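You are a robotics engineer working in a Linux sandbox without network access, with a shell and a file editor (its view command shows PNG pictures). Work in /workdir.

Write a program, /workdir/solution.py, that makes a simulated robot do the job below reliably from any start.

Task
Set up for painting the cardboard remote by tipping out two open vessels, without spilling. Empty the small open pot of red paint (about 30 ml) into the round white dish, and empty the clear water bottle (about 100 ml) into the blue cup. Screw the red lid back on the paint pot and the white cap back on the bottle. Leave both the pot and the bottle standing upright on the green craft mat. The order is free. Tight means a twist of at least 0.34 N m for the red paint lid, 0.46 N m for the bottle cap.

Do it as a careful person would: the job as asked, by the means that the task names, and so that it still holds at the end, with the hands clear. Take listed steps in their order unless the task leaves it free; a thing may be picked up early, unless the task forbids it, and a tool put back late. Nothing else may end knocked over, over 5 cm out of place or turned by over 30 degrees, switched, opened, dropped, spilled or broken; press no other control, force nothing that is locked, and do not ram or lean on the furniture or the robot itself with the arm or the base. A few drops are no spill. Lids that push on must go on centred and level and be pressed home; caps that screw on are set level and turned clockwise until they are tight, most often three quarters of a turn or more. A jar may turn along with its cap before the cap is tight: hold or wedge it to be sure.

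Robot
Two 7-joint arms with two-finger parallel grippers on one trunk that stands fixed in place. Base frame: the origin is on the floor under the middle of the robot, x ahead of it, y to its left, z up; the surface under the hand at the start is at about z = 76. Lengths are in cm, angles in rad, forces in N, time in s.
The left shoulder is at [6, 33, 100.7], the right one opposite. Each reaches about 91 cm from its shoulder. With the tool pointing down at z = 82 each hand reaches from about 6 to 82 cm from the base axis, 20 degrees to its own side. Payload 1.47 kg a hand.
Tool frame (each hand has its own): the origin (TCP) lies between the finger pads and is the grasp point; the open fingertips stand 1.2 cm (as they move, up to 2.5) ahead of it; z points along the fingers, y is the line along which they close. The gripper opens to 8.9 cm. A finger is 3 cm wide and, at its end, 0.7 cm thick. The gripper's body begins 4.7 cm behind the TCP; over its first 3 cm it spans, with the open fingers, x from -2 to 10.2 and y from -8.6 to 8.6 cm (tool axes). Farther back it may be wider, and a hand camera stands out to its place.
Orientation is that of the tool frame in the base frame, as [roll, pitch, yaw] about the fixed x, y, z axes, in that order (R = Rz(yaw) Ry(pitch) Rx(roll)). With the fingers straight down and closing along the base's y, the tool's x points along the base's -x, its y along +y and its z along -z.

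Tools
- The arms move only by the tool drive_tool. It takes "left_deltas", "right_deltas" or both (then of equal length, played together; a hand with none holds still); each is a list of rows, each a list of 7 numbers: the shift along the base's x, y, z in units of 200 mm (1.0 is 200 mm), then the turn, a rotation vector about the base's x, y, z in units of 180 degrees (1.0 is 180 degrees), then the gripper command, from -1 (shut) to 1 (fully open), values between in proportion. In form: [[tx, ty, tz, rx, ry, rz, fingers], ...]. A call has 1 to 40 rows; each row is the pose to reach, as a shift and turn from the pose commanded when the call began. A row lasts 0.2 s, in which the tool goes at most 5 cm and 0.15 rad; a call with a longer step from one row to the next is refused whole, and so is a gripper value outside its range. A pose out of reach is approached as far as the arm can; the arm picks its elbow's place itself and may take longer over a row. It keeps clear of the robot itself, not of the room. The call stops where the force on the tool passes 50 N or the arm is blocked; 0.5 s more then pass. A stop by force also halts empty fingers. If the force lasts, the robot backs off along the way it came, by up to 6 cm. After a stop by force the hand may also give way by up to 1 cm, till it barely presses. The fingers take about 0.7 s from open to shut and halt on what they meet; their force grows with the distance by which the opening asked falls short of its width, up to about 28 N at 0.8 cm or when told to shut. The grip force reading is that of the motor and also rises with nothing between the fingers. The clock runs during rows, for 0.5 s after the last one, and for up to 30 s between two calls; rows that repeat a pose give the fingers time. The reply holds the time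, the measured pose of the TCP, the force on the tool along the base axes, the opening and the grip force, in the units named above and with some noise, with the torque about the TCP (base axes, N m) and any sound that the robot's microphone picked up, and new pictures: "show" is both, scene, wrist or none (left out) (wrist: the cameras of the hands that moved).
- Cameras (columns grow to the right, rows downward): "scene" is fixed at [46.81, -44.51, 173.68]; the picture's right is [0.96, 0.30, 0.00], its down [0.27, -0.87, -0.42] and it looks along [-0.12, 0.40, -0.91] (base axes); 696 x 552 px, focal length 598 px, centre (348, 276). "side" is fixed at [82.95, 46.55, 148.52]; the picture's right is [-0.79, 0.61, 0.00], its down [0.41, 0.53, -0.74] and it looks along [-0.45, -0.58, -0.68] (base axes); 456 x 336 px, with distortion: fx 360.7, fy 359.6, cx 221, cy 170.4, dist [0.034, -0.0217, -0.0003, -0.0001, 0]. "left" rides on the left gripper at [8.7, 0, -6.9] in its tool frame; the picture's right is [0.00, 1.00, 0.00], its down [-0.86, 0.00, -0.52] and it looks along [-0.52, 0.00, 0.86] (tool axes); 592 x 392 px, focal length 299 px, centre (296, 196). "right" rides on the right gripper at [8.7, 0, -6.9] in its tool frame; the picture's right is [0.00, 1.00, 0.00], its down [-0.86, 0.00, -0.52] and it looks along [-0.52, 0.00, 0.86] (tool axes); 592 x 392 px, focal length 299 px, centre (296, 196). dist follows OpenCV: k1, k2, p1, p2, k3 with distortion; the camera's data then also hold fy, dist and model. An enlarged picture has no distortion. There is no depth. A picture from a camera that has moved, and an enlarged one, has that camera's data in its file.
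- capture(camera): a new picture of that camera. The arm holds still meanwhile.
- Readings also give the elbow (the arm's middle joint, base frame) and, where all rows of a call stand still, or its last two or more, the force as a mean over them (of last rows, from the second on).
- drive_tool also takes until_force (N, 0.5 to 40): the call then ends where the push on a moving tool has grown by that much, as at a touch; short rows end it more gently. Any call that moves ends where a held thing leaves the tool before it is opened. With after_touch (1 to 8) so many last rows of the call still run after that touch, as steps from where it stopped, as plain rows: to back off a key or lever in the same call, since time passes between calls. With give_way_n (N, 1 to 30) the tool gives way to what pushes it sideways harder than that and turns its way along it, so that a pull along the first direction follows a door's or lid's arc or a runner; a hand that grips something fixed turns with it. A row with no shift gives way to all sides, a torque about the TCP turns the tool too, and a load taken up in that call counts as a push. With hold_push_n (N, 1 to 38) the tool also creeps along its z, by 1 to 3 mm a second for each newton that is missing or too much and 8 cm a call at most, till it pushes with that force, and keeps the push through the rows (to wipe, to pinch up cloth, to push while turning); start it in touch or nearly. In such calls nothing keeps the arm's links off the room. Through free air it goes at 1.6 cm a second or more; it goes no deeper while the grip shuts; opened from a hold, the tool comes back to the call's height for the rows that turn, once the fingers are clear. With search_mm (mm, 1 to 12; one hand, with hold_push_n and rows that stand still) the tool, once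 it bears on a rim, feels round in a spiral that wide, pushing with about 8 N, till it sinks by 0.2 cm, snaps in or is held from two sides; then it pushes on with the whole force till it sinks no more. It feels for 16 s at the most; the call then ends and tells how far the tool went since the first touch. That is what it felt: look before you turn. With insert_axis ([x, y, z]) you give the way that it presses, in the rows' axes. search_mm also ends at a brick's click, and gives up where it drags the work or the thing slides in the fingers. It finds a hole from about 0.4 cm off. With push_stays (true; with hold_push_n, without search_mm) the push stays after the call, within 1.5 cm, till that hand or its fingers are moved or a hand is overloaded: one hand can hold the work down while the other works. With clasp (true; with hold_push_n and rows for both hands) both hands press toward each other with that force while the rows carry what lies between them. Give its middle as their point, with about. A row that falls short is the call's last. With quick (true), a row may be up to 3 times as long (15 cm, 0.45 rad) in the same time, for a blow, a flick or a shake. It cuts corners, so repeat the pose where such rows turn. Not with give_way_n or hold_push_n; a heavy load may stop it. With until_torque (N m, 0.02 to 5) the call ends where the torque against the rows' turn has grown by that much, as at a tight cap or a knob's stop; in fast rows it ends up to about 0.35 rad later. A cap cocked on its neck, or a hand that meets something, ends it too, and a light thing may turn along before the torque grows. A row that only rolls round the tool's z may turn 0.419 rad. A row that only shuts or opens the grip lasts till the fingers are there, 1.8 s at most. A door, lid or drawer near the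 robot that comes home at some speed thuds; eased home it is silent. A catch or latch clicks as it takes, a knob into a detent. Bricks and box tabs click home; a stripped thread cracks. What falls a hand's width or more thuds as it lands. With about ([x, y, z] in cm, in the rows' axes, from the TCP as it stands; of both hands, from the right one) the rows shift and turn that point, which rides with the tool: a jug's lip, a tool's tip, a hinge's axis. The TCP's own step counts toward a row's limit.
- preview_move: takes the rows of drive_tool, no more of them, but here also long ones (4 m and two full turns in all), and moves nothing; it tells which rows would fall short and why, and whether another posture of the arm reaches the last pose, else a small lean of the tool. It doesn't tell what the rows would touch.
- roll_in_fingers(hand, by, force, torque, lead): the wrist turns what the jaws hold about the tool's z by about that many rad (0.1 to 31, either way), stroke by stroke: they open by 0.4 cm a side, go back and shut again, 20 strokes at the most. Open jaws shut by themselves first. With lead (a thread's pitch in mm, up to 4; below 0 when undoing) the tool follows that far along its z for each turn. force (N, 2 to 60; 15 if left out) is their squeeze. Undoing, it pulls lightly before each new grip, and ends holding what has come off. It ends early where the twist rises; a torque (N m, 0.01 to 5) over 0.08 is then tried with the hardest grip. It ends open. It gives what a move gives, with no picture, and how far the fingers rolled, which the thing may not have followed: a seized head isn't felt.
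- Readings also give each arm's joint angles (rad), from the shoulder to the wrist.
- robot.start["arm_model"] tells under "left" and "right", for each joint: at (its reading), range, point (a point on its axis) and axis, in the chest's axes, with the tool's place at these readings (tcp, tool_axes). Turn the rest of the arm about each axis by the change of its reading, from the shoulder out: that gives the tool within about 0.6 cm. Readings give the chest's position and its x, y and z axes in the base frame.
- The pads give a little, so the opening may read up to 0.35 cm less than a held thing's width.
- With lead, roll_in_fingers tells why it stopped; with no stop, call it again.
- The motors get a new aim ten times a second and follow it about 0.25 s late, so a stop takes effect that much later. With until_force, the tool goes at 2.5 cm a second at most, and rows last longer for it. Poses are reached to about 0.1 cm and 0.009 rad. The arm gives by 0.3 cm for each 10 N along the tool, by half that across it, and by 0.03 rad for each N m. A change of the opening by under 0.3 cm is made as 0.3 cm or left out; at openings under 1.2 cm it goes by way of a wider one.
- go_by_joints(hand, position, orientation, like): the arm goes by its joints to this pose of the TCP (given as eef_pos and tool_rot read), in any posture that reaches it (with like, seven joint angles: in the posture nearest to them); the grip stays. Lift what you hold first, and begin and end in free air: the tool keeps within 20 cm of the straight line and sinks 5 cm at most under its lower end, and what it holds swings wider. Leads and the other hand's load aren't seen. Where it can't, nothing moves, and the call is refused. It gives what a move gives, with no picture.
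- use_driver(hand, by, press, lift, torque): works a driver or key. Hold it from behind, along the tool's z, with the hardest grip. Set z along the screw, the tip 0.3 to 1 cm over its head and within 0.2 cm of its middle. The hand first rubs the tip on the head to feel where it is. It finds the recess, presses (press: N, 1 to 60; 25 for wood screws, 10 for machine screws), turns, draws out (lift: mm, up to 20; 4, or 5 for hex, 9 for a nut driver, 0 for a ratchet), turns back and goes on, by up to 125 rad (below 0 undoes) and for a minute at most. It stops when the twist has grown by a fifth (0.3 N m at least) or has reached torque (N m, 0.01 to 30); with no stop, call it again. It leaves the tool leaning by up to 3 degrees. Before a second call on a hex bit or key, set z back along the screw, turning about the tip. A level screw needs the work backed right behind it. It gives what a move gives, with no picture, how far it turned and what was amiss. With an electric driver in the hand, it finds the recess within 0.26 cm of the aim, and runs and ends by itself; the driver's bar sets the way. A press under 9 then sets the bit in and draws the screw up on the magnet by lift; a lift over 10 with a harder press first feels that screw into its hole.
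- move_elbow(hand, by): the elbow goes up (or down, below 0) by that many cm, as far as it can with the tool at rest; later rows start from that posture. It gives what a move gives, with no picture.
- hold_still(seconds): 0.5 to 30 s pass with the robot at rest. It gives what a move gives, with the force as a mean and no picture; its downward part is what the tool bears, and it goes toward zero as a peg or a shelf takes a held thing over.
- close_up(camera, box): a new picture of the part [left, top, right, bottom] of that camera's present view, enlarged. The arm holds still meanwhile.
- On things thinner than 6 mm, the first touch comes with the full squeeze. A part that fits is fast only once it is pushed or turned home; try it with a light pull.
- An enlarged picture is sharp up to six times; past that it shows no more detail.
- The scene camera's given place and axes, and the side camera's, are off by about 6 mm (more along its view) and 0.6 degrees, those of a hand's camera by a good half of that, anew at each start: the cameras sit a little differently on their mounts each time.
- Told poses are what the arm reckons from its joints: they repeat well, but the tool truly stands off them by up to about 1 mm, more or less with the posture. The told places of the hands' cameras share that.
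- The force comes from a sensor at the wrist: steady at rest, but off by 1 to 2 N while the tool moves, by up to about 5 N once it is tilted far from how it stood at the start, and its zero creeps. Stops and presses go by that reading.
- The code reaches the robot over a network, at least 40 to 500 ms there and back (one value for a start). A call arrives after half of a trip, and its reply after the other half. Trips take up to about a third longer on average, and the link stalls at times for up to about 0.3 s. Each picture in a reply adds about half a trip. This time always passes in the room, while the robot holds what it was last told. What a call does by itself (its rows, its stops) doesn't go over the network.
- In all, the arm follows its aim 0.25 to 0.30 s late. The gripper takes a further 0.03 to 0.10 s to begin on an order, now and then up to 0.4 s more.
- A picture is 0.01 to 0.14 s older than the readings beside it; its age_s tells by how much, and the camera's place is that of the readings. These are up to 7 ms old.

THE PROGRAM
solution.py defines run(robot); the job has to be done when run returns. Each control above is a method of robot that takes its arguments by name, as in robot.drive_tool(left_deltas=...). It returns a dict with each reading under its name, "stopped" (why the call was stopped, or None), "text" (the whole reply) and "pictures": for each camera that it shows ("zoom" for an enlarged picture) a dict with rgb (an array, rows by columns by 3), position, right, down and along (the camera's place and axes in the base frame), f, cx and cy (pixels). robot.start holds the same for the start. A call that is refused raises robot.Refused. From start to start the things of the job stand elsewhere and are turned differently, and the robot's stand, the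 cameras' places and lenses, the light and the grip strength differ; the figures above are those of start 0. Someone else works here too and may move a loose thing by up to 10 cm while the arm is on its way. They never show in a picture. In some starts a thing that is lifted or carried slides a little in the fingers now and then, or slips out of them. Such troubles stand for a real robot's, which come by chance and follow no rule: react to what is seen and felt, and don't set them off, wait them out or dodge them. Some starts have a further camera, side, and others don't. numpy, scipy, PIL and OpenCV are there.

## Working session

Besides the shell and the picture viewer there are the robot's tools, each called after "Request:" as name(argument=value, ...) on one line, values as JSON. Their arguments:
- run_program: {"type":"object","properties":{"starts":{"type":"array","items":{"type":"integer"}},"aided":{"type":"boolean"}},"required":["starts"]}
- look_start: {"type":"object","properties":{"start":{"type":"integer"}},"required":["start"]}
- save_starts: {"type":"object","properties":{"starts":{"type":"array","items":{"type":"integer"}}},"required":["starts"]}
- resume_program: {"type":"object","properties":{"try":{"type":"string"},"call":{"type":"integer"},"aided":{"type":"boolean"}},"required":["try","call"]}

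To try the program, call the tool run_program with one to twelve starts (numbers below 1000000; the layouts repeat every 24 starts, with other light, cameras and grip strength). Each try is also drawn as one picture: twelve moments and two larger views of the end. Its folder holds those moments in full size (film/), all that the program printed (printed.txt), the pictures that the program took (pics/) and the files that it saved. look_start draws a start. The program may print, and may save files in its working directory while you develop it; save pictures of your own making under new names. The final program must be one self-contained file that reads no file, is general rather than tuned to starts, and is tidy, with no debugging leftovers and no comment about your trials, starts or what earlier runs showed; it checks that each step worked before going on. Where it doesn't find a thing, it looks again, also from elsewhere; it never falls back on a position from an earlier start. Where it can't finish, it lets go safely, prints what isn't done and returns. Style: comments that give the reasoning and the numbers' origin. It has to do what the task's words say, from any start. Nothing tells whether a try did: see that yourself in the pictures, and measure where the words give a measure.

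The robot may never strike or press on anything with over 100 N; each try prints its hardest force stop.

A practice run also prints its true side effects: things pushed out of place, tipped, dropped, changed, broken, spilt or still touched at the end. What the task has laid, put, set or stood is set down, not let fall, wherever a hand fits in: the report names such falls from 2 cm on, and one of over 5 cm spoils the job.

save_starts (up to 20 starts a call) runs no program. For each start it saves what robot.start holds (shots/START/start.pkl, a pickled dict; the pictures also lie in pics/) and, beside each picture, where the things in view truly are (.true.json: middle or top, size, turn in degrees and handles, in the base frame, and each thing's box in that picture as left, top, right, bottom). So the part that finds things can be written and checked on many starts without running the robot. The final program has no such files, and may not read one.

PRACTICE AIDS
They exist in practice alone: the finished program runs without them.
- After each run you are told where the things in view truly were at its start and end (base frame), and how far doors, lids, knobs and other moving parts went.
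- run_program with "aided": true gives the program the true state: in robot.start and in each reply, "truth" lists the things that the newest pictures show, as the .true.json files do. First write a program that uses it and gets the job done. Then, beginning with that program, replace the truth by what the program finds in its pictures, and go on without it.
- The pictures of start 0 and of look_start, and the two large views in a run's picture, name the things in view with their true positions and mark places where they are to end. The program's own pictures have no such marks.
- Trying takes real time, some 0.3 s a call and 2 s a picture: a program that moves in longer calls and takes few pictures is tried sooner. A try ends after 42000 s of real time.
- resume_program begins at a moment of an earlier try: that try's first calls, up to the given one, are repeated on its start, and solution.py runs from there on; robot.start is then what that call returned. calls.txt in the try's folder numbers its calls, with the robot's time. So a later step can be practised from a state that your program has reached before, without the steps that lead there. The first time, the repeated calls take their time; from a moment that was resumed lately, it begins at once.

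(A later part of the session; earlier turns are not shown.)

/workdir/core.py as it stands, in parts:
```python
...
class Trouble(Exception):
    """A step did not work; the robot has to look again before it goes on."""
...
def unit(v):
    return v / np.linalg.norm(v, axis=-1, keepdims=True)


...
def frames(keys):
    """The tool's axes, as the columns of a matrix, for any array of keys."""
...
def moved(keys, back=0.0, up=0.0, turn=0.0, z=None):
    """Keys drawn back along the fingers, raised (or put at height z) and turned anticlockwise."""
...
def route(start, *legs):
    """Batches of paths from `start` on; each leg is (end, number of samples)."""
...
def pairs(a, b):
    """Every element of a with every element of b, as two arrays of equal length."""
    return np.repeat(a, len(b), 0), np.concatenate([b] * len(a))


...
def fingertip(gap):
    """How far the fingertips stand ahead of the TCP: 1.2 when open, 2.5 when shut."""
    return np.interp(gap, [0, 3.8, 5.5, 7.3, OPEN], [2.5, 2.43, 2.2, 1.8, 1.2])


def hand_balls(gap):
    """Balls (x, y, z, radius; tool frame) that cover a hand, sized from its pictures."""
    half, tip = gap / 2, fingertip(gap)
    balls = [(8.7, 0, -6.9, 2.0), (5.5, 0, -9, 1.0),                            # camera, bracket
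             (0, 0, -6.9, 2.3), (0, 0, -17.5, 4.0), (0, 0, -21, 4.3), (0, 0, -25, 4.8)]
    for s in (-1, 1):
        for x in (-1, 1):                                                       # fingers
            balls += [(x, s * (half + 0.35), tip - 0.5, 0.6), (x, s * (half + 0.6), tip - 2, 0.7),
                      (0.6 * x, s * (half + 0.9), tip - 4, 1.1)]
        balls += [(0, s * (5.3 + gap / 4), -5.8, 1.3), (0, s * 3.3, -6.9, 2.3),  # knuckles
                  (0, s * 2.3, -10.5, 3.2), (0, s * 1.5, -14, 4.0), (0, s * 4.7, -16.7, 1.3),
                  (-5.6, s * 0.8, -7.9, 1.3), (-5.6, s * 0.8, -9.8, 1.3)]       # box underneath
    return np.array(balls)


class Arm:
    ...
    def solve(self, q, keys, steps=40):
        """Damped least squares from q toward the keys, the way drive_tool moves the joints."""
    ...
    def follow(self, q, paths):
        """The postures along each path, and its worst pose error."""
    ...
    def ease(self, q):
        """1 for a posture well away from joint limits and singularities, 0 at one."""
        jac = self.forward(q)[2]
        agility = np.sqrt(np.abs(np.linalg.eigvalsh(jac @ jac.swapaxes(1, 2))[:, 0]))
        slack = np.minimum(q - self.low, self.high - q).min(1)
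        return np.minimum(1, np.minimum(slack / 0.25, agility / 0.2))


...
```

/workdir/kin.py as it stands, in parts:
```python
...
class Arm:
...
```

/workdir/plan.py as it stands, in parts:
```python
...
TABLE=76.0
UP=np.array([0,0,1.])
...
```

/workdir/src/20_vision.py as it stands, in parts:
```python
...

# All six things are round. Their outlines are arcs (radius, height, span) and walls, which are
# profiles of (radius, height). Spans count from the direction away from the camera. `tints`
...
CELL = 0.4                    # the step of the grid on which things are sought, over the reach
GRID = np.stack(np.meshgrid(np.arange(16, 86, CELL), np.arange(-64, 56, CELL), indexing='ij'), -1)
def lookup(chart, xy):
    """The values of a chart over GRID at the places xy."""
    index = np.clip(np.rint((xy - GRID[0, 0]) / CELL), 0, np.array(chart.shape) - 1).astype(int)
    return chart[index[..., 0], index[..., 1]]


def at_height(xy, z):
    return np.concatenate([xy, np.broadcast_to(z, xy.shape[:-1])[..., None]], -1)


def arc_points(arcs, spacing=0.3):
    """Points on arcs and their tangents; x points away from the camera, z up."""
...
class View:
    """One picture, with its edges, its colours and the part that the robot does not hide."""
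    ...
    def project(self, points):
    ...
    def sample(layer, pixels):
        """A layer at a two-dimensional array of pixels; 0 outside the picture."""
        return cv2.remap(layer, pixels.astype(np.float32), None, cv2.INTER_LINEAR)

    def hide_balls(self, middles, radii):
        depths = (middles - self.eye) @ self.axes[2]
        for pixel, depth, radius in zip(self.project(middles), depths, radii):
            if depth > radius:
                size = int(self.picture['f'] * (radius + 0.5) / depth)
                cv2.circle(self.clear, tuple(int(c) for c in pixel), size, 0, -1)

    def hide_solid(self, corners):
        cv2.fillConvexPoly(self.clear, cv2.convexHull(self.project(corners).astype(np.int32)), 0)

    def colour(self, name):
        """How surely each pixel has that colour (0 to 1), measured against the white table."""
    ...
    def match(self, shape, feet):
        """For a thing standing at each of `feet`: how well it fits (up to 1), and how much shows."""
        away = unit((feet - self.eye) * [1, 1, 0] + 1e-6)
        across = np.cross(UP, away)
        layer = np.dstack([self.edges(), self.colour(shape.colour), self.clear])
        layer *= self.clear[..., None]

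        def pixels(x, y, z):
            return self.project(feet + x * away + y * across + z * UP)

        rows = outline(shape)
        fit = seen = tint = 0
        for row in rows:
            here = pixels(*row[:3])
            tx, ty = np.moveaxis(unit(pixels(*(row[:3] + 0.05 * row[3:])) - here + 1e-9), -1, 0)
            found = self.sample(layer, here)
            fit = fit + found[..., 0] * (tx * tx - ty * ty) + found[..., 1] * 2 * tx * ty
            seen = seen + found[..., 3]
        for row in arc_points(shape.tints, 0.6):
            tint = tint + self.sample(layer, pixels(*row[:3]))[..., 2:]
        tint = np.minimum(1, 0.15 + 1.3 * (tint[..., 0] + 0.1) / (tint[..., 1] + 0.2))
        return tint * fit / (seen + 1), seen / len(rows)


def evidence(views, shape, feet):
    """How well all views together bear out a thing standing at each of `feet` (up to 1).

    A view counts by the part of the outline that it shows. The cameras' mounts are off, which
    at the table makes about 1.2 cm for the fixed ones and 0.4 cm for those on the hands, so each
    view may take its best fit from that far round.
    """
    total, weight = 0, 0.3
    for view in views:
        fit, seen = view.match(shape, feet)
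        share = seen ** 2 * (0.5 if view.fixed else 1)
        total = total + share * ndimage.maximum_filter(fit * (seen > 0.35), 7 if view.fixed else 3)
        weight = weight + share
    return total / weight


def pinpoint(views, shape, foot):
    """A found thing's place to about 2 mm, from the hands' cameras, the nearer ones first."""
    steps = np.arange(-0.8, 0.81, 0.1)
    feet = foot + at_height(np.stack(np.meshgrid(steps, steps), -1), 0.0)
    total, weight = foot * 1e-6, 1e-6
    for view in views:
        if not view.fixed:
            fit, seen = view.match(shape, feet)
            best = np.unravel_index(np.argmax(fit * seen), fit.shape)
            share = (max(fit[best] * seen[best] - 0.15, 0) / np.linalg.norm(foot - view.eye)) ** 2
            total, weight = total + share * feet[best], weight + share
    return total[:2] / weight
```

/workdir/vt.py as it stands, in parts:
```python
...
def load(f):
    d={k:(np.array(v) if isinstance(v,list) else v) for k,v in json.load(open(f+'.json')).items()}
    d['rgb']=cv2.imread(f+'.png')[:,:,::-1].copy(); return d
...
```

```bash
cd /workdir && python - <<'E'
s=open('src/20_vision.py').read()
a=s.index("# All six things"); b=s.index("CELL = ")
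s=s[:a]+'''# All six things are round, so their outlines are `arcs` (radius, height, span) and a `wall`, a
# profile of (radius, height). Spans count from the direction away from the camera. `colour` has to
# show on the arcs `tints`. `usual` is the fit of a thing in plain view, lowest for the lettered
# pot and the clear bottle. The sizes are the things' own.
ALL, FAR, NEAR = (-np.pi, np.pi), (-1.5, 1.5), (np.pi - 1.3, np.pi + 1.3)
Shape = namedtuple('Shape', 'radius height arcs wall colour tints usual')
POT_WALL = [(2.6, 0.3), (2.6, 3.5)]
BOTTLE_WALL = [(3.2, 0.3), (3.2, 7.5), (2.8, 10), (1.7, 14)]
SHAPES = {
    'cup': Shape(4.0, 8.5, [(3.9, 8.5, ALL), (3.3, 0, NEAR)], [(3.3, 0.3), (3.95, 8)],
                 'blue', [(3.8, 7.3, FAR), (3.9, 8.2, NEAR)], 0.55),
    'dish': Shape(4.25, 3.0, [(3.95, 3, ALL), (4.2, 3, ALL)], [],
                  'pale', [(4.05, 3, ALL)], 0.55),
    'pot': Shape(2.6, 5.4, [(1.84, 5.4, ALL), (2.1, 5.4, FAR), (2.1, 4.5, NEAR), (2.6, 0, NEAR)],
                 POT_WALL, 'red', [(2.4, 4.2, NEAR)], 0.33),
    'lid': Shape(2.35, 1.2, [(2.35, 1.2, FAR), (2.35, 0, NEAR)], [],
                 'red', [(1.7, 1.2, ALL)], 0.75),
    'bottle': Shape(3.2, 16.8, [(1.85, 14.8, ALL), (1.6, 16.8, ALL), (3.2, 0, NEAR)],
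                    BOTTLE_WALL, 'pale', [(1.8, 14.8, NEAR)], 0.38),
    'cap': Shape(1.9, 1.6, [(1.85, 1.6, ALL), (1.9, 0, NEAR)], [],
                 'pale', [(1.2, 1.6, ALL)], 0.62),
    'shut pot': Shape(2.6, 5.9, [(2.35, 5.8, FAR), (2.6, 3.7, NEAR), (2.6, 0, NEAR)],
                      POT_WALL, 'red', [(1.7, 5.8, ALL)], 0.45),
    'shut bottle': Shape(3.2, 17.3, [(1.85, 17.1, ALL), (1.95, 14.8, NEAR), (3.2, 0, NEAR)],
                         BOTTLE_WALL, 'pale', [(1.2, 17.1, ALL)], 0.33),
}
# The crisp arcs by which a close-up places a thing to a tenth of a millimetre.
RIMS = {'pot': [(1.84, 5.4, ALL), (2.11, 5.4, FAR)],
        'lid': [(2.345, 1.2, FAR), (2.36, 0, NEAR)],
        'bottle': [(1.95, 14.9, FAR), (1.95, 14.7, NEAR)],
        'cap': [(1.87, 1.6, ALL)]}

'''+s[b:]
s=s.replace('''        return tint * fit / (seen + 1), seen / len(rows)
''','''        return tint * fit / (seen + 1) / shape.usual, seen / len(rows)

    def fit_rims(self, name, foot, reach=1.2):
        """Where, within `reach` of `foot`, the thing's rims lie on edges, and how well (0 to 1)."""
        away = unit((foot - self.eye) * [1, 1, 0])
        rows = arc_points(RIMS[name], 0.06)
        radii = np.hypot(rows[:, 0], rows[:, 1])
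        spokes = (rows[:, :1] * away + rows[:, 1:2] * np.cross(UP, away)) / radii[:, None]
        along = np.arange(0, 4.2, 0.01)
        points = foot + rows[:, None, 2:3] * UP + along[:, None] * spokes[:, None]
        profile = self.sample(self.log, self.project(points))
        inside = self.sample(cv2.erode(self.clear, np.ones((15, 15)), borderValue=0),
                             self.project(points))
        shift = np.zeros(3)
        for span, step, blur in ((reach, 0.04, 4), (0.08, 0.005, 2.5)):
            edge = np.linalg.norm(ndimage.gaussian_filter1d(profile, blur, 1, 1), axis=-1) * inside
            edge /= ndimage.maximum_filter1d(edge, 81, 1) + 0.003
            steps = np.arange(-span, span + step / 2, step)
            shifts = shift + at_height(np.stack(pairs(steps, steps), 1), 0.0)
            outward = shifts @ spokes.T
            aside = (shifts ** 2).sum(1, keepdims=True) - outward ** 2
            crossing = outward + np.sqrt(np.maximum(radii ** 2 - aside, 0))
            fit = np.mean([np.interp(c, along, e) for c, e in zip(crossing.T, edge)], 0)
            shift = shifts[np.argmax(fit)]
        return foot + shift, fit.max()
''')
s=s.replace("how well it fits (up to 1), and how much shows","how well it fits (1 is usual), how much shows").replace("at each of `feet` (up to 1).","at each of `feet`.")
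s=s.replace('''"""A found thing's place to about 2 mm, from the hands' cameras, the nearer ones first."""''','''"""A found thing's place by the hands' cameras, and its weight; nearer views weigh more."""''')
s=s.replace("- 0.15, 0) /","- 0.4, 0) /").replace("foot * 1e-6, 1e-6","foot * 1e-7, 1e-7").replace("return total[:2] / weight","return total[:2] / weight, weight")
open('src/20_vision.py','w').write(s)
E
cat > src/30_rig.py <<'E'
# ---------------------------------------------------------------------------------------------
# Moving

# A thing in a hand: where its foot is in the tool frame, and the pitch at which it is upright.
Load = namedtuple('Load', 'name foot pitch')
HIGH = 112.0                  # hands swing at this height: 19 cm over the bottle's mouth
# Balls (height, radius) that cover what a hand carries.
BULK = {'bottle': [(2.3, 3.9), (5.5, 3.3), (8, 3.3), (10, 3.3), (12.5, 2.5), (15.7, 1.9)],
        'pot': [(1.8, 3.1), (3.9, 2.6)], 'lid': [(1.2, 2.4)], 'cap': [(1.2, 2.0)]}


def upright_axis(pitch):
    """The vertical in the frame of a tool at that pitch."""
    return np.array([np.cos(pitch), 0, -np.sin(pitch)])


def gripped(name, height, ahead, pitch):
    """The load of a hand that has a thing at that height, its axis `ahead` of the TCP."""
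    return Load(name, ahead * UP - height * upright_axis(pitch), pitch)


def load_balls(load):
    return np.array([[*(load.foot + height * upright_axis(load.pitch)), radius]
                     for height, radius in BULK[load.name]])


def laden_hand(load):
    return np.vstack([hand_balls(2 * SHAPES[load.name].radius), load_balls(load)])


def standing(load, foot, headings):
    """The keys, one a heading, at which the load stands upright with its foot at `foot`."""
    keys = np.zeros((*np.shape(headings), 6))
    keys[..., 3], keys[..., 4] = headings, load.pitch
    keys[..., :3] = foot - frames(keys) @ load.foot
    return keys


class Hand:
    """One arm and its gripper. Every move is checked, and raises Trouble where it failed."""

    def __init__(self, link, name):
        self.link, self.name = link, name
        self.arm = Arm(link.start, name)
        self.aim = self.position, self.tool
        self.key = np.array([*self.position, np.arctan2(self.tool[1, 0], self.tool[0, 0]), DOWN, 0])
        self.order = 1.0
        self.load = None
        # At rest the hand is over its own side; at this pitch its camera looks nearly straight down.
        self.home = np.array([40, 37 * SIDE[name], HIGH + 2, 0, 68 * DEG, 0])

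    def reading(self, what):
        return np.array(self.link.now[f'{self.name}_{what}'], float)

    position = property(lambda self: self.reading('eef_pos'))
    tool = property(lambda self: Rotation.from_euler('xyz', self.reading('tool_rot')).as_matrix())
    q = property(lambda self: self.reading('joint angles'))
    gap = property(lambda self: float(self.reading('finger_gap')))

    def balls(self):
        on_tool = laden_hand(self.load) if self.load else hand_balls(self.gap)
        middles, radii = self.arm.balls(self.q[None], on_tool)
        return middles[0], radii

    def drive(self, *keys, step=3.5, turn=0.13, **options):
        """Go through the keys, `step` cm and `turn` rad a row. True if an asked-for stop ended it."""
        path, last = [], self.key
        for key in keys:
            rows = max(np.linalg.norm(key[:3] - last[:3]) / step, np.abs(key - last)[3:].sum() / turn)
            path.extend(route(last, (key, int(rows) + 1))[0])
            last = key
        for first in range(0, len(path), 40):
            if self._play(np.array(path[first:first + 40]), options):
                return True
        return False

    def _play(self, keys, options):
        """One call of drive_tool. Rows count from the pose last commanded, which `aim` tracks."""
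        position, tool = self.aim
        turns = Rotation.from_matrix(frames(keys) @ tool.T).as_rotvec()
        rows = np.column_stack([(keys[:, :3] - position) / 20, turns / np.pi,
                                np.full(len(keys), self.order)])
        stopped = self.link.call('drive_tool', **{f'{self.name}_deltas': rows.tolist()}, **options)
        way = np.vstack([self.key, keys])
        way = route(way[:-1], (way[1:], 10)).reshape(-1, 6)
        twist = Rotation.from_matrix(frames(way) @ self.tool.T).magnitude()
        miss = np.hypot(np.linalg.norm(way[:, :3] - self.position, axis=1), 10 * twist)
        if stopped or miss[-1] > 0.2 or 'hold_push_n' in options:
            self.key = np.array([*self.position, *way[np.argmin(miss), 3:]])
            self.aim = self.position, self.tool
        else:
            # The joints' play scatters the pose by 0.3 mm about the aim, so it is heeded in part.
            self.key = keys[-1]
            self.aim = 0.7 * keys[-1, :3] + 0.3 * self.position, self.tool
        if self.load and ('left the tool' in stopped or self.gap < SHAPES[self.load.name].radius):
            lost, self.load = self.load.name, None
            raise Trouble(f'the {lost} slipped out of the {self.name} hand')
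        if 'as was asked' in stopped:
            return True
        if stopped or miss[-1] > 2:
            raise Trouble(f'the {self.name} hand did not get through: {stopped or "it fell short"}')
        return False

    def fingers(self, gap):
        self.order = float(np.clip(2 * gap / OPEN - 1, -1, 1))
        self.link.call('drive_tool', **{f'{self.name}_deltas': [[0] * 6 + [self.order]]})

    def grasp(self, load):
        """Shut on a thing. The gap tells if it is there: the bottle tapers and gives by 0.7 cm."""
        self.fingers(0)
        if not -1.1 < self.gap - 2 * SHAPES[load.name].radius < 0.4:
            raise Trouble(f'the {self.name} hand shut to {self.gap} cm, not on the {load.name}')
        self.load = load

    def release(self, gap=OPEN):
        self.load = None
        self.fingers(gap)

    def feel(self, times=1):
        """Force and torque at rest, as a mean."""
        felt = []
        for _ in range(times):
            self.link.call('hold_still', seconds=0.5)
            felt.append([self.reading('contact_force'), self.reading('torque')])
        return np.mean(felt, 0)

    def set_down(self, key):
        """Lower the load till it stands, which is expected at `key` but felt for from 2 cm on."""
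        if self.key[2] > key[2] + 2:
            self.drive(moved(key, up=2), step=2)
        if not self.drive(moved(key, up=-1), step=0.2, until_force=4):
            raise Trouble(f'the {self.load.name} found nothing to stand on')

    def swing(self, key, q):
        """Change to the posture q, in free air."""
        self.link.call('go_by_joints', hand=self.name, position=key[:3].tolist(), like=q.tolist(),
                       orientation=Rotation.from_matrix(frames(key)).as_euler('xyz').tolist())
        self.key, self.aim = np.array([*self.position, *key[3:]]), (self.position, self.tool)
        if np.linalg.norm(self.position - key[:3]) > 1:
            raise Trouble(f'the {self.name} arm did not finish its swing')

    def rise(self):
        """Go straight up; far out the arm lacks the length for that, so it then draws in."""
        if self.key[2] < HIGH - 1:
            top = moved(self.key, z=HIGH)
            out = top[:2] - self.arm.points[0, :2]
            if self.key[4] > 60 * DEG:
                top[:2] -= unit(out) * max(0, np.linalg.norm(out) - 55)
            self.drive(moved(self.key, z=max(self.key[2], 99)), top)

    def go_home(self):
        if np.abs(self.key - self.home).max() > 0.5:
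            self.rise()
            elbow_up = np.array([0, 0, 0, 1.7, 0, 1.3, 0])
            self.swing(self.home, self.arm.solve(elbow_up, self.home[None])[0][0])


class Link:
    """The robot, with its newest readings."""

    def __init__(self, robot):
        self.robot, self.start, self.now = robot, robot.start, robot.start

    def call(self, control, **arguments):
        """Run a control; returns why it stopped, or an empty text."""
        try:
            self.now = getattr(self.robot, control)(**arguments)
        except self.robot.Refused as refusal:
            raise Trouble(f'{control} was refused: {refusal}') from refusal
        return self.now['stopped'] or ''


E
cat > src/40_scene.py <<'E'
# ---------------------------------------------------------------------------------------------
# What stands where

class Scene:
    """The places of the six things, the mat and the clutter, kept up to date by looking."""

    FOUND = 0.6               # things fit about 1; shadows and clutter stay under about 0.5

    def __init__(self, link, hands):
        self.link, self.hands = link, hands
        self.shapes = {name: SHAPES[name] for name in ('cup', 'dish', 'pot', 'lid', 'bottle', 'cap')}
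        self.places, self.weights = {}, {}
        self.mat = self.clutter = None       # charts: the way to the mat's edge, and to clutter
        self.white = {}
        for camera, picture in link.start['pictures'].items():
            # Most of what lies before the robot is bare table, which gives each camera's white.
            view = self.view(camera, picture)
            pixels = view.project(at_height(GRID[30:100, 40:240], TABLE))
            shown = view.sample(view.clear, pixels) > 0.99
            self.white[camera] = np.median(view.sample(view.log, pixels)[shown], 0)

    def view(self, camera, picture=None):
        picture = picture or self.link.robot.capture(camera=camera)['pictures'][camera]
        view = View(picture, self.white.get(camera), camera not in self.hands)
        for hand in self.hands.values():
            if hand.name != camera:
                view.hide_balls(*hand.balls())
                continue
            tip = fingertip(hand.gap) + 0.2
            for s in (-1, 1):
                finger = [(x, s * (hand.gap / 2 + y), z) for x in (-1.7, 1.7)
                          for y, z in ((-0.2, tip), (1, tip), (-0.2, -4), (3, -4))]
                view.hide_solid(hand.position + np.array(finger) @ hand.tool.T)
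            if hand.load:
                balls = load_balls(hand.load)
                view.hide_balls(hand.position + balls[:, :3] @ hand.tool.T, balls[:, 3] - 0.5)
        return view

    def close_up(self, hand, name, foot):
        """An enlarged picture, by that hand, of the rims of a thing that stands at `foot`."""
        eye, axes = hand.position + hand.tool @ [8.7, 0, -6.9], hand.tool.T
        down, along = np.array([[-0.857, 0, -0.516], [-0.516, 0, 0.857]]) @ axes
        wide = View(dict(self.link.start['pictures'][hand.name],
                         position=eye, right=axes[1], down=down, along=along))
        pixels = wide.project(foot + arc_points([(3.6, RIMS[name][0][1], ALL)])[:, :3])
        size = wide.clear.shape[::-1]
        box = [*np.clip(pixels.min(0), 0, np.subtract(size, 100)), *np.clip(pixels.max(0), 100, size)]
        reply = self.link.robot.close_up(camera=hand.name, box=[int(edge) for edge in box])
        return View(reply['pictures']['zoom'], self.white[hand.name])

    def on_floor(self, xy):
        """Places in space for places on the table, or on the mat where that lies."""
        return at_height(xy, TABLE + MAT * (lookup(self.mat, xy) > 0))

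    def foot(self, name):
        return self.on_floor(self.places[name])

    def on_mat(self, name):
        return lookup(self.mat, self.places[name]) > self.shapes[name].radius

    def put(self, name, xy):
        """Note where a hand left a thing; that weighs as much as a good view from 20 cm."""
        self.places[name], self.weights[name] = np.array(xy[:2]), 1e-3

    def loose(self):
        held = [hand.load.name for hand in self.hands.values() if hand.load]
        return [name for name in self.shapes if name not in held]

    def posts(self, *without):
        """The standing things as upright cylinders: x, y, radius, top."""
        return [(*self.places[name], self.shapes[name].radius,
                 self.foot(name)[2] + self.shapes[name].height)
                for name in self.loose() if name in self.places and name not in without]

    def survey(self):
        """Look the table over with both hands; for what is missing, again from other places."""
        views = []
        for stations in ([(36, 10, 0), (53, 14, 0)], [(34, 26, -1.2), (50, 44, -1.2), (44, 0, 1.2)]):
            for hand in self.hands.values():
                for x, y, heading in stations:
                    side = SIDE[hand.name]
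                    hand.drive(np.array([x, y * side, HIGH, heading * side, hand.home[4], 0]))
                    views.append(self.view(hand.name))
                hand.drive(hand.home)
            views += [self.view(camera) for camera in self.white]
            self.chart_mat(views)
            self.find_all(views)
            if len(self.places) == len(self.shapes):
                break
        self.chart_clutter(views)

    def mean_chart(self, views, layer, height):
        """A layer of each view laid onto the table: the mean over the views that show a place."""
        total, weight = 0, 0.01
        for view in views:
            pixels = view.project(at_height(GRID, TABLE + height))
            shown = view.sample(view.clear, pixels) * (0.3 if view.fixed else 1)
            total, weight = total + shown * view.sample(layer(view), pixels), weight + shown
        return total / weight

    def chart_mat(self, views):
        """The mat is the hull of the largest green patch; that fills in glare and what stands on it."""
        green = self.mean_chart(
            views, lambda view: cv2.morphologyEx(view.colour('green'), cv2.MORPH_CLOSE, np.ones((5, 5))),
            MAT) > 0.45
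        patches, _ = cv2.findContours(ndimage.binary_opening(green, iterations=2).astype(np.uint8),
                                      cv2.RETR_EXTERNAL, cv2.CHAIN_APPROX_SIMPLE)
        mat = np.zeros(green.shape, np.uint8)
        if patches:
            cv2.fillConvexPoly(mat, cv2.convexHull(max(patches, key=cv2.contourArea)), 1)
        self.mat = CELL * ndimage.distance_transform_edt(np.pad(mat, 1))[1:-1, 1:-1]

    def chart_clutter(self, views):
        """Clutter is whatever is not pale from any side, other than the mat and the six things."""
        clutter = self.mean_chart(views, lambda view: 1 - view.colour('pale'), 1.5) > 0.8
        clutter &= ~ndimage.binary_dilation(self.mat > 0, iterations=4)
        clutter &= GRID[..., 0] > 30         # nearer than that, floor and the robot's stand show
        for x, y, radius, _ in self.posts():
            clutter &= np.linalg.norm(GRID - [x, y], axis=-1) > radius + 3
        clutter = ndimage.binary_opening(clutter, iterations=2)
        clutter[-1, -1] = True
        self.clutter = CELL * ndimage.distance_transform_edt(~clutter)

    def find_all(self, views):
        """Place the surest thing first; no other can then stand where it does."""
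        fits = {name: evidence(views, shape, self.on_floor(GRID)) for name, shape in self.shapes.items()}
        self.places = {}
        while fits:
            name = max(fits, key=lambda thing: fits[thing].max())
            fit = fits.pop(name)
            if fit.max() > self.FOUND:
                foot = self.on_floor(peak(fit, GRID))
                self.places[name], self.weights[name] = pinpoint(views, self.shapes[name], foot)
                for other in fits:
                    fits[other] *= self.apart(other, GRID, [name])

    def apart(self, name, xy, others):
        """Where, among xy, the thing would not overlap those others."""
        radius = self.shapes[name].radius
        return np.all([np.linalg.norm(xy - self.places[other], axis=-1)
                       > radius + self.shapes[other].radius - 1 for other in others], 0)

    def changed(self, wanted):
        """Look from where the hands are. True if a thing was moved; `wanted` has to be in sight."""
        views = [self.view(camera) for camera in self.white]
        steps = np.arange(-12.4, 12.5, CELL)                 # things are moved by up to 10 cm
        around = np.stack(np.meshgrid(steps, steps, indexing='ij'), -1)
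        known = [name for name in self.loose() if name in self.places]
        changed = False
        for name in known:
            xy = self.places[name] + around
            fit = evidence(views, self.shapes[name], self.on_floor(xy))
            here = fit[np.linalg.norm(around, axis=-1) < 1].max()
            fit *= self.apart(name, xy, [other for other in known if other != name])
            if fit.max() > max(self.FOUND, 1.3 * here):
                foot = self.on_floor(peak(fit, xy))
                self.places[name], self.weights[name] = pinpoint(views, self.shapes[name], foot)
                changed = True
            elif name == wanted and here < 0.35:
                raise Trouble(f'the {name} is not where it was')
            else:
                place, weight = pinpoint(views, self.shapes[name], self.foot(name))
                self.weights[name] += weight
                self.places[name] += (place - self.places[name]) * weight / self.weights[name]
        return changed


E
cat >> src/20_vision.py <<'E'
def peak(fit, xy):
    return xy[np.unravel_index(np.argmax(ndimage.uniform_filter(fit, 3) + fit), fit.shape)]


E
cat > src/50_plan.py <<'E'
# ---------------------------------------------------------------------------------------------
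# Planning

# grip, hold: how the pouring hand and the holding hand have the vessel. The box under a hand
#   reaches the table unless the low pot is taken at 37 degrees. At that pitch the camera is over
#   the mouth, so for tightening the pot is lifted (`lifts`) and held level.
# spout: where the liquid leaves, round the rim from the side that faces away from the hand; for
#   the pot that is clear of the fingers.
# flows, tilt: the tilts at which it may begin to run, and at which the shoulder has drained.
# short: how far short of the receiver's middle the lip stays at 80 and at 120 degrees of tilt,
#   since water leaves in an arc.
# twist: the asked 0.34 and 0.46 N m and a good third more; the pads slip at about 0.85 N m.
Vessel = namedtuple('Vessel', 'name cap receiver side grip hold lifts mouth spout flows tilt short twist')
POT = Vessel('pot', 'lid', 'dish', 'left', gripped('pot', 2.6, 0.3, 37 * DEG),
             gripped('pot', 1.9, 0.9, 5 * DEG), (5.5, 8, 11, 14), 1.9, 40 * DEG,
             50 * DEG, 125 * DEG, (0.6, 0.0), 0.48)
BOTTLE = Vessel('bottle', 'cap', 'cup', 'right', gripped('bottle', 8, 0.6, 8 * DEG),
                gripped('bottle', 7, 0.9, 8 * DEG), (0, 4, 9), 1.5, 76 * DEG,
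                72 * DEG, 125 * DEG, (1.6, 0.6), 0.62)

BACK = 10.0                   # a side grasp begins this far back, with the fingers clear of the thing
TRAVEL = 99.5                 # a hand that points down clears the bottle at this height, cap and all
GOOD, USABLE = 0.8, 0.25      # marks of a plan; 1 is 2 cm of room and easy joints, 0 is none
# The arms' columns and the pole between them, as x, y, radius, top.
STAND = [(6, 33, 8, 107), (6, -33, 8, 107), (-2, 0, 5, 200)]
# Postures from which the solver reaches the different ways to hold a hand level.
SEEDS = np.array([[swing, 0, elbow, 1.8, forearm, 1.2, -1] for swing in (-0.6, 0.4)
                  for elbow in (0, -0.8) for forearm in (-2, 0, 1, 2)])
Reach = namedtuple('Reach', 'mark key q_above q')


def post_distance(points, x, y, radius, top):
    beside = np.hypot(points[..., 0] - x, points[..., 1] - y) - radius
    return np.hypot(np.maximum(beside, 0), np.maximum(points[..., 2] - top, 0))


def above(keys):
    """Where a side grasp begins and ends."""
    return moved(keys, back=BACK, z=HIGH)


class Planner:
    """Tries many ways to make a move with one arm, and marks them."""

    def __init__(self, hand, scene, *without):
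        self.hand, self.arm, self.scene = hand, hand.arm, scene
        self.posts = scene.posts(*without)
        self.other = scene.hands[OTHER[hand.name]].balls()

    def room(self, q, on_tool):
        """The least distance from the arm to anything, for each posture."""
        middles, radii = self.arm.balls(q, on_tool)
        height = middles[..., 2] - TABLE
        # Links keep 2.5 cm more off the table; fingers and loads may come right down to it.
        room = height - np.where(radii >= 4, radii + 2.5, np.minimum(radii, 1.3) - 3)
        clutter = lookup(self.scene.clutter, middles[..., :2])
        room = np.minimum(room, np.hypot(clutter, np.maximum(height - 3.2, 0)) - radii + 0.5)
        for post in self.posts:
            room = np.minimum(room, post_distance(middles, *post) - radii)
        outer, size = middles[:, 9:], radii[9:]              # from the middle of the forearm on
        rooms = [room] + [post_distance(outer, *post) - size for post in STAND]
        rooms += [np.linalg.norm(outer - middles[:, [i]], axis=2) - size - radii[i] - 1 for i in (0, 1)]
        low, high = middles.min((0, 1)), middles.max((0, 1))
        for middle, radius in zip(*self.other):
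            if np.linalg.norm(middle - np.clip(middle, low, high)) < radius + 9:
                # The two hands' small parts have to work within a centimetre of each other.
                grace = 1.7 * (np.minimum(radii, radius) < 2.5)
                rooms.append(np.linalg.norm(middles - middle, axis=2) - radii - radius + grace)
        return np.min([room.min(1) for room in rooms], 0)

    def mark(self, q, paths, on_tool):
        """The marks of paths that begin at q, and the postures along them."""
        postures, error = self.arm.follow(q, paths)
        marks = 1 - error / 0.02
        reached = marks > 0
        if reached.any():
            flat = postures[reached].reshape(-1, 7)
            each = np.minimum(self.room(flat, on_tool) / 2, self.arm.ease(flat))
            marks[reached] = np.minimum(marks[reached], each.reshape(reached.sum(), -1).min(1))
        return marks, postures

    def side_grasps(self, load, foot, count):
        """The best ways to swing above a thing, come down beside it and slide the fingers round it."""
        keys = standing(load, foot, -SIDE[self.hand.name] * np.arange(-60, 200, 10) * DEG)
        keys, seeds = pairs(keys, SEEDS)
        q, error = self.arm.solve(seeds, above(keys))
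        paths = route(above(keys), (moved(keys, back=BACK), 6), (keys, 4))
        marks, postures = self.mark(q, paths, hand_balls(OPEN))
        marks = np.minimum(marks, 1 - error / 0.02) - 0.01 * np.abs(q - self.hand.q).sum(1)
        best = np.argsort(-marks)[:3 * count]
        swings = route(self.hand.q, (q[best], 10)).reshape(-1, 7)
        marks = np.minimum(marks[best], self.room(swings, hand_balls(OPEN)).reshape(-1, 10).min(1) / 4)
        order = np.argsort(-marks)[:count]
        return [Reach(marks[i], keys[j], q[j], postures[j, -1]) for i, j in zip(order, best[order])]

    def carry(self, q, starts, load, sequels):
        """Marks and paths to carry a load to the sequels' first keys and go through them.

        What slips should fall little, so the lowest height is taken that clears what is in the
        way: the flat things, the cup or the bottle.
        """
        marks, paths = np.full(len(sequels), -np.inf), None
        for clearance in (5.5, 11, 19.5):
            z = standing(load, (TABLE + clearance) * UP, 0)[2]
            first, last = (moved(k, z=np.maximum(k[..., 2], z)) for k in (starts, sequels[:, 0]))
            tried = np.concatenate([route(starts, (first, 2), (last, 8), (sequels[:, 0], 2)), sequels], 1)
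            marked = self.mark(q, tried, laden_hand(load))[0] - 0.01 * clearance
            paths = tried if paths is None else np.where((marked > marks)[:, None, None], tried, paths)
            marks = np.maximum(marks, marked)
            if marks.max() > GOOD:
                break
        return marks, paths

    def tippings(self, vessel, load):
        """Paths that tip the vessel about its lip over the receiver, and how far the liquid falls."""
        headings, sides = pairs(-SIDE[self.hand.name] * np.arange(-20, 175, 15) * DEG, np.array([-1, 1]))
        tilts = np.linspace(1e-3, vessel.tilt, 19)[:, None]
        axis = upright_axis(load.pitch)
        spout = np.cos(vessel.spout) * upright_axis(load.pitch - DOWN) + [0, np.sin(vessel.spout), 0]
        up = np.cos(tilts) * axis - np.sin(tilts) * spout
        keys = np.zeros((len(headings), len(tilts), 6))
        keys[..., 3], keys[..., 4] = headings[:, None], np.arcsin(-up[:, 2])
        keys[..., 5] = sides[:, None] * np.arctan2(-up[:, 1], up[:, 0])
        tools = frames(keys)
        out = unit(tools @ axis * [1, 1, 0])
        lip = (tools @ (load.foot + SHAPES[vessel.name].height * axis)
               + vessel.mouth * (out * np.cos(tilts) - UP * np.sin(tilts)))
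        shape, foot = SHAPES[vessel.receiver], self.scene.foot(vessel.receiver)
        rim = foot + shape.height * UP
        short = np.interp(tilts, [80 * DEG, 120 * DEG], vessel.short)
        keys[..., :3] = rim + 1.5 * UP - short * out - lip
        # Raise each key till hand and vessel clear the table, the receiver and its neighbours.
        balls = laden_hand(load)
        middles, radii = keys[..., None, :3] + balls[:, :3] @ tools.swapaxes(-1, -2), balls[:, 3]
        needed = TABLE + radii + np.where(radii >= 4, 4.6, 1.3) + 0 * middles[..., 2]
        tops = [(np.hypot(middles[..., 0] - x, middles[..., 1] - y) - radius, top, margin)
                for x, y, radius, top, margin in [(*rim[:2], shape.radius, rim[2], 1.0)]
                + [(*post, 2.2) for post in self.posts]]
        for beside, top, margin in tops + [(lookup(self.scene.clutter, middles[..., :2]), TABLE + 3.2, 1.7)]:
            over = (radii + margin) ** 2 - np.maximum(beside, 0) ** 2
            needed = np.maximum(needed, (over > 0) * (top + np.sqrt(np.abs(over))))
        z = keys[..., 2] + np.maximum((needed - middles[..., 2]).max(-1), 0)
        steps = np.arange(len(tilts))
        keys[..., 2] = (z[:, None] - 1.2 * np.abs(steps[:, None] - steps)).max(-1)    # no jerks
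        flowing = tilts[:, 0] > vessel.flows
        return keys, (keys[..., 2] + lip[..., 2] - rim[2])[:, flowing].max(1)

    def pour(self, vessel, load, reaches):
        """The best pair of a grasp and a tipping: its mark, the grasp, the carry and the tipping."""
        tippings, falls = self.tippings(vessel, load)
        i, j = pairs(np.arange(len(reaches)), np.arange(len(tippings)))
        marks, starts, _, q = (np.array(column)[i] for column in zip(*reaches))
        costs = 0.03 * (falls[j] - falls.min()) + 0.03 * np.abs(starts[:, 3] - tippings[j, 0, 3])
        carried, paths = self.carry(q, starts, load, tippings[j, ::2])
        marks = np.minimum(marks, carried) - costs
        best = np.argmax(marks)
        return marks[best], reaches[i[best]], paths[best, :12], tippings[j[best]]

    def wound_back(self, keys):
        """Keys of a hand that points down, turned as far anticlockwise as its last joint allows."""
        q = self.arm.follow(self.hand.q, route(self.hand.key, (keys, 8)))[0][:, -1, 6]
        clockwise = self.arm.axes[6] @ self.arm.tool[:, 2] > 0
        return moved(keys, turn=(q - self.arm.low[6] if clockwise else self.arm.high[6] - q) - 0.25)

    def top_grasp(self, load, foot, gap):
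        """A place to look at a thing from two opposite sides, and the grasp under the second look."""
        headings, heights = pairs(np.arange(-165, 166, 15) * DEG, np.array([5, 12, 20]))
        grasps = standing(load, foot, headings)
        second = moved(grasps, z=np.minimum(grasps[:, 2] + heights, TRAVEL))
        first = moved(second, turn=-np.copysign(np.pi, headings))
        paths = route(self.hand.key, (moved(first, z=TRAVEL), 8), (first, 3), (second, 10), (grasps, 4))
        marks = self.mark(self.hand.q, paths, hand_balls(gap))[0] - 0.01 * heights
        best = np.argmax(marks - 0.01 * np.abs(first[:, 3] - self.hand.key[3]))
        return marks[best], first[best], second[best], grasps[best]


def capping_spot(vessel, hand, scene):
    """The way to a place on the mat where the hand can stand the vessel and both can close it.

    Places on the vessel's own side and near the robot come first, which leaves room for the other.
    """
    top, holder = scene.hands[vessel.side], scene.hands[OTHER[vessel.side]]
    spots = GRID[::5, ::5][scene.mat[::5, ::5] > SHAPES[vessel.name].radius + 1.4]
    if not len(spots):
        raise Trouble('the mat was not found')
    # The capping hand comes down and makes a whole turn; its last joint's limits are left out here.
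    planner = Planner(top, scene, vessel.name)
    low = standing(CAPS[vessel.cap], scene.on_floor(spots) + (SHAPES[vessel.name].height - 1.3) * UP,
                   np.zeros(len(spots)))
    circle = arc_points([(8.7, -6.9, ALL), (6.3, -5.8, ALL)])[:, :3]
    turning = np.vstack([hand_balls(6), np.column_stack([circle, np.full(len(circle), 2)])])
    if hand is not top:
        planner.other = ([], [])
    marks, postures = planner.mark(top.q_home, route(top.home, (moved(low, z=TRAVEL), 8), (low, 4)), turning)
    liking = 0.01 * SIDE[vessel.side] * spots[:, 1] - 0.006 * spots[:, 0]
    liking -= liking.max()
    best = -np.inf, None
    for i in np.argsort(-marks - liking)[:14]:
        if marks[i] + liking[i] < best[0] + 0.15:
            break
        ends = standing(hand.load, scene.on_floor(spots[i]), -SIDE[hand.name] * np.arange(-20, 150, 10) * DEG)
        carrier = Planner(hand, scene, vessel.name)
        carried, paths = carrier.carry(hand.q, hand.key, hand.load, ends[:, None])
        q = hand.arm.follow(hand.q, paths)[0][:, -1]
        left = carrier.mark(q, route(ends, (moved(ends, back=BACK), 4), (above(ends), 5)), hand_balls(OPEN))[0]
        carried = np.minimum(carried, left) - 0.02 * np.abs(ends[:, 3] - hand.key[3])
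        held = plan_hold(vessel, holder, scene, low[i], postures[i, -1])[0]
        mark = min(marks[i], carried.max(), held)
        if mark > USABLE and mark + liking[i] > best[0]:
            best = mark + liking[i], paths[np.argmax(carried)]
    if best[1] is None:
        raise Trouble(f'there is no room on the mat to close the {vessel.name}')
    return best[1]


def plan_hold(vessel, holder, scene, top_key, top_q):
    """The mark, the lift and the holder's reach for a vessel whose cap is gripped at `top_key`."""
    top, planner = scene.hands[vessel.side], Planner(holder, scene, vessel.name, vessel.cap)
    best = -np.inf, None, None
    for lift in vessel.lifts:
        q, error = top.arm.solve(top_q, moved(top_key, up=lift)[None], 12)
        if error[0] > 0.01 or best[0] > GOOD - 0.15:
            break
        # The capping hand's camera will face away from the holder, so only its core counts.
        core = np.array([ball for ball in hand_balls(5) if ball[3] > 2.2])
        middles, radii = top.arm.balls(q, core)
        planner.other = middles[0], radii
        reach = planner.side_grasps(vessel.hold, scene.on_floor(top_key[:2]) + lift * UP, 1)[0]
        mark = reach.mark - 0.02 * (lift - vessel.lifts[0])
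        if mark > best[0]:
            best = mark, lift, reach
    return best


E
python - <<'E'
s=open('/workdir/src/30_rig.py').read()
s=s.replace('''            elbow_up = np.array([0, 0, 0, 1.7, 0, 1.3, 0])
            self.swing(self.home, self.arm.solve(elbow_up, self.home[None])[0][0])''','''            self.swing(self.home, self.q_home)''')
s=s.replace('''68 * DEG, 0])
''','''68 * DEG, 0])
        self.q_home = self.arm.solve(np.array([0, 0, 0, 1.7, 0, 1.3, 0]), self.home[None])[0][0]
''')
open('/workdir/src/30_rig.py','w').write(s)
s=open('/workdir/src/50_plan.py').read()
s=s.replace('''
BACK = 10.0''','''# Caps are taken from above, with the fingertips 0.17 cm over their lower edge.
CAPS = {'lid': gripped('lid', 0, 2.5, DOWN), 'cap': gripped('cap', 0, 2.6, DOWN)}

BACK = 10.0''')
open('/workdir/src/50_plan.py','w').write(s)
E
```

```text
(no output)
```

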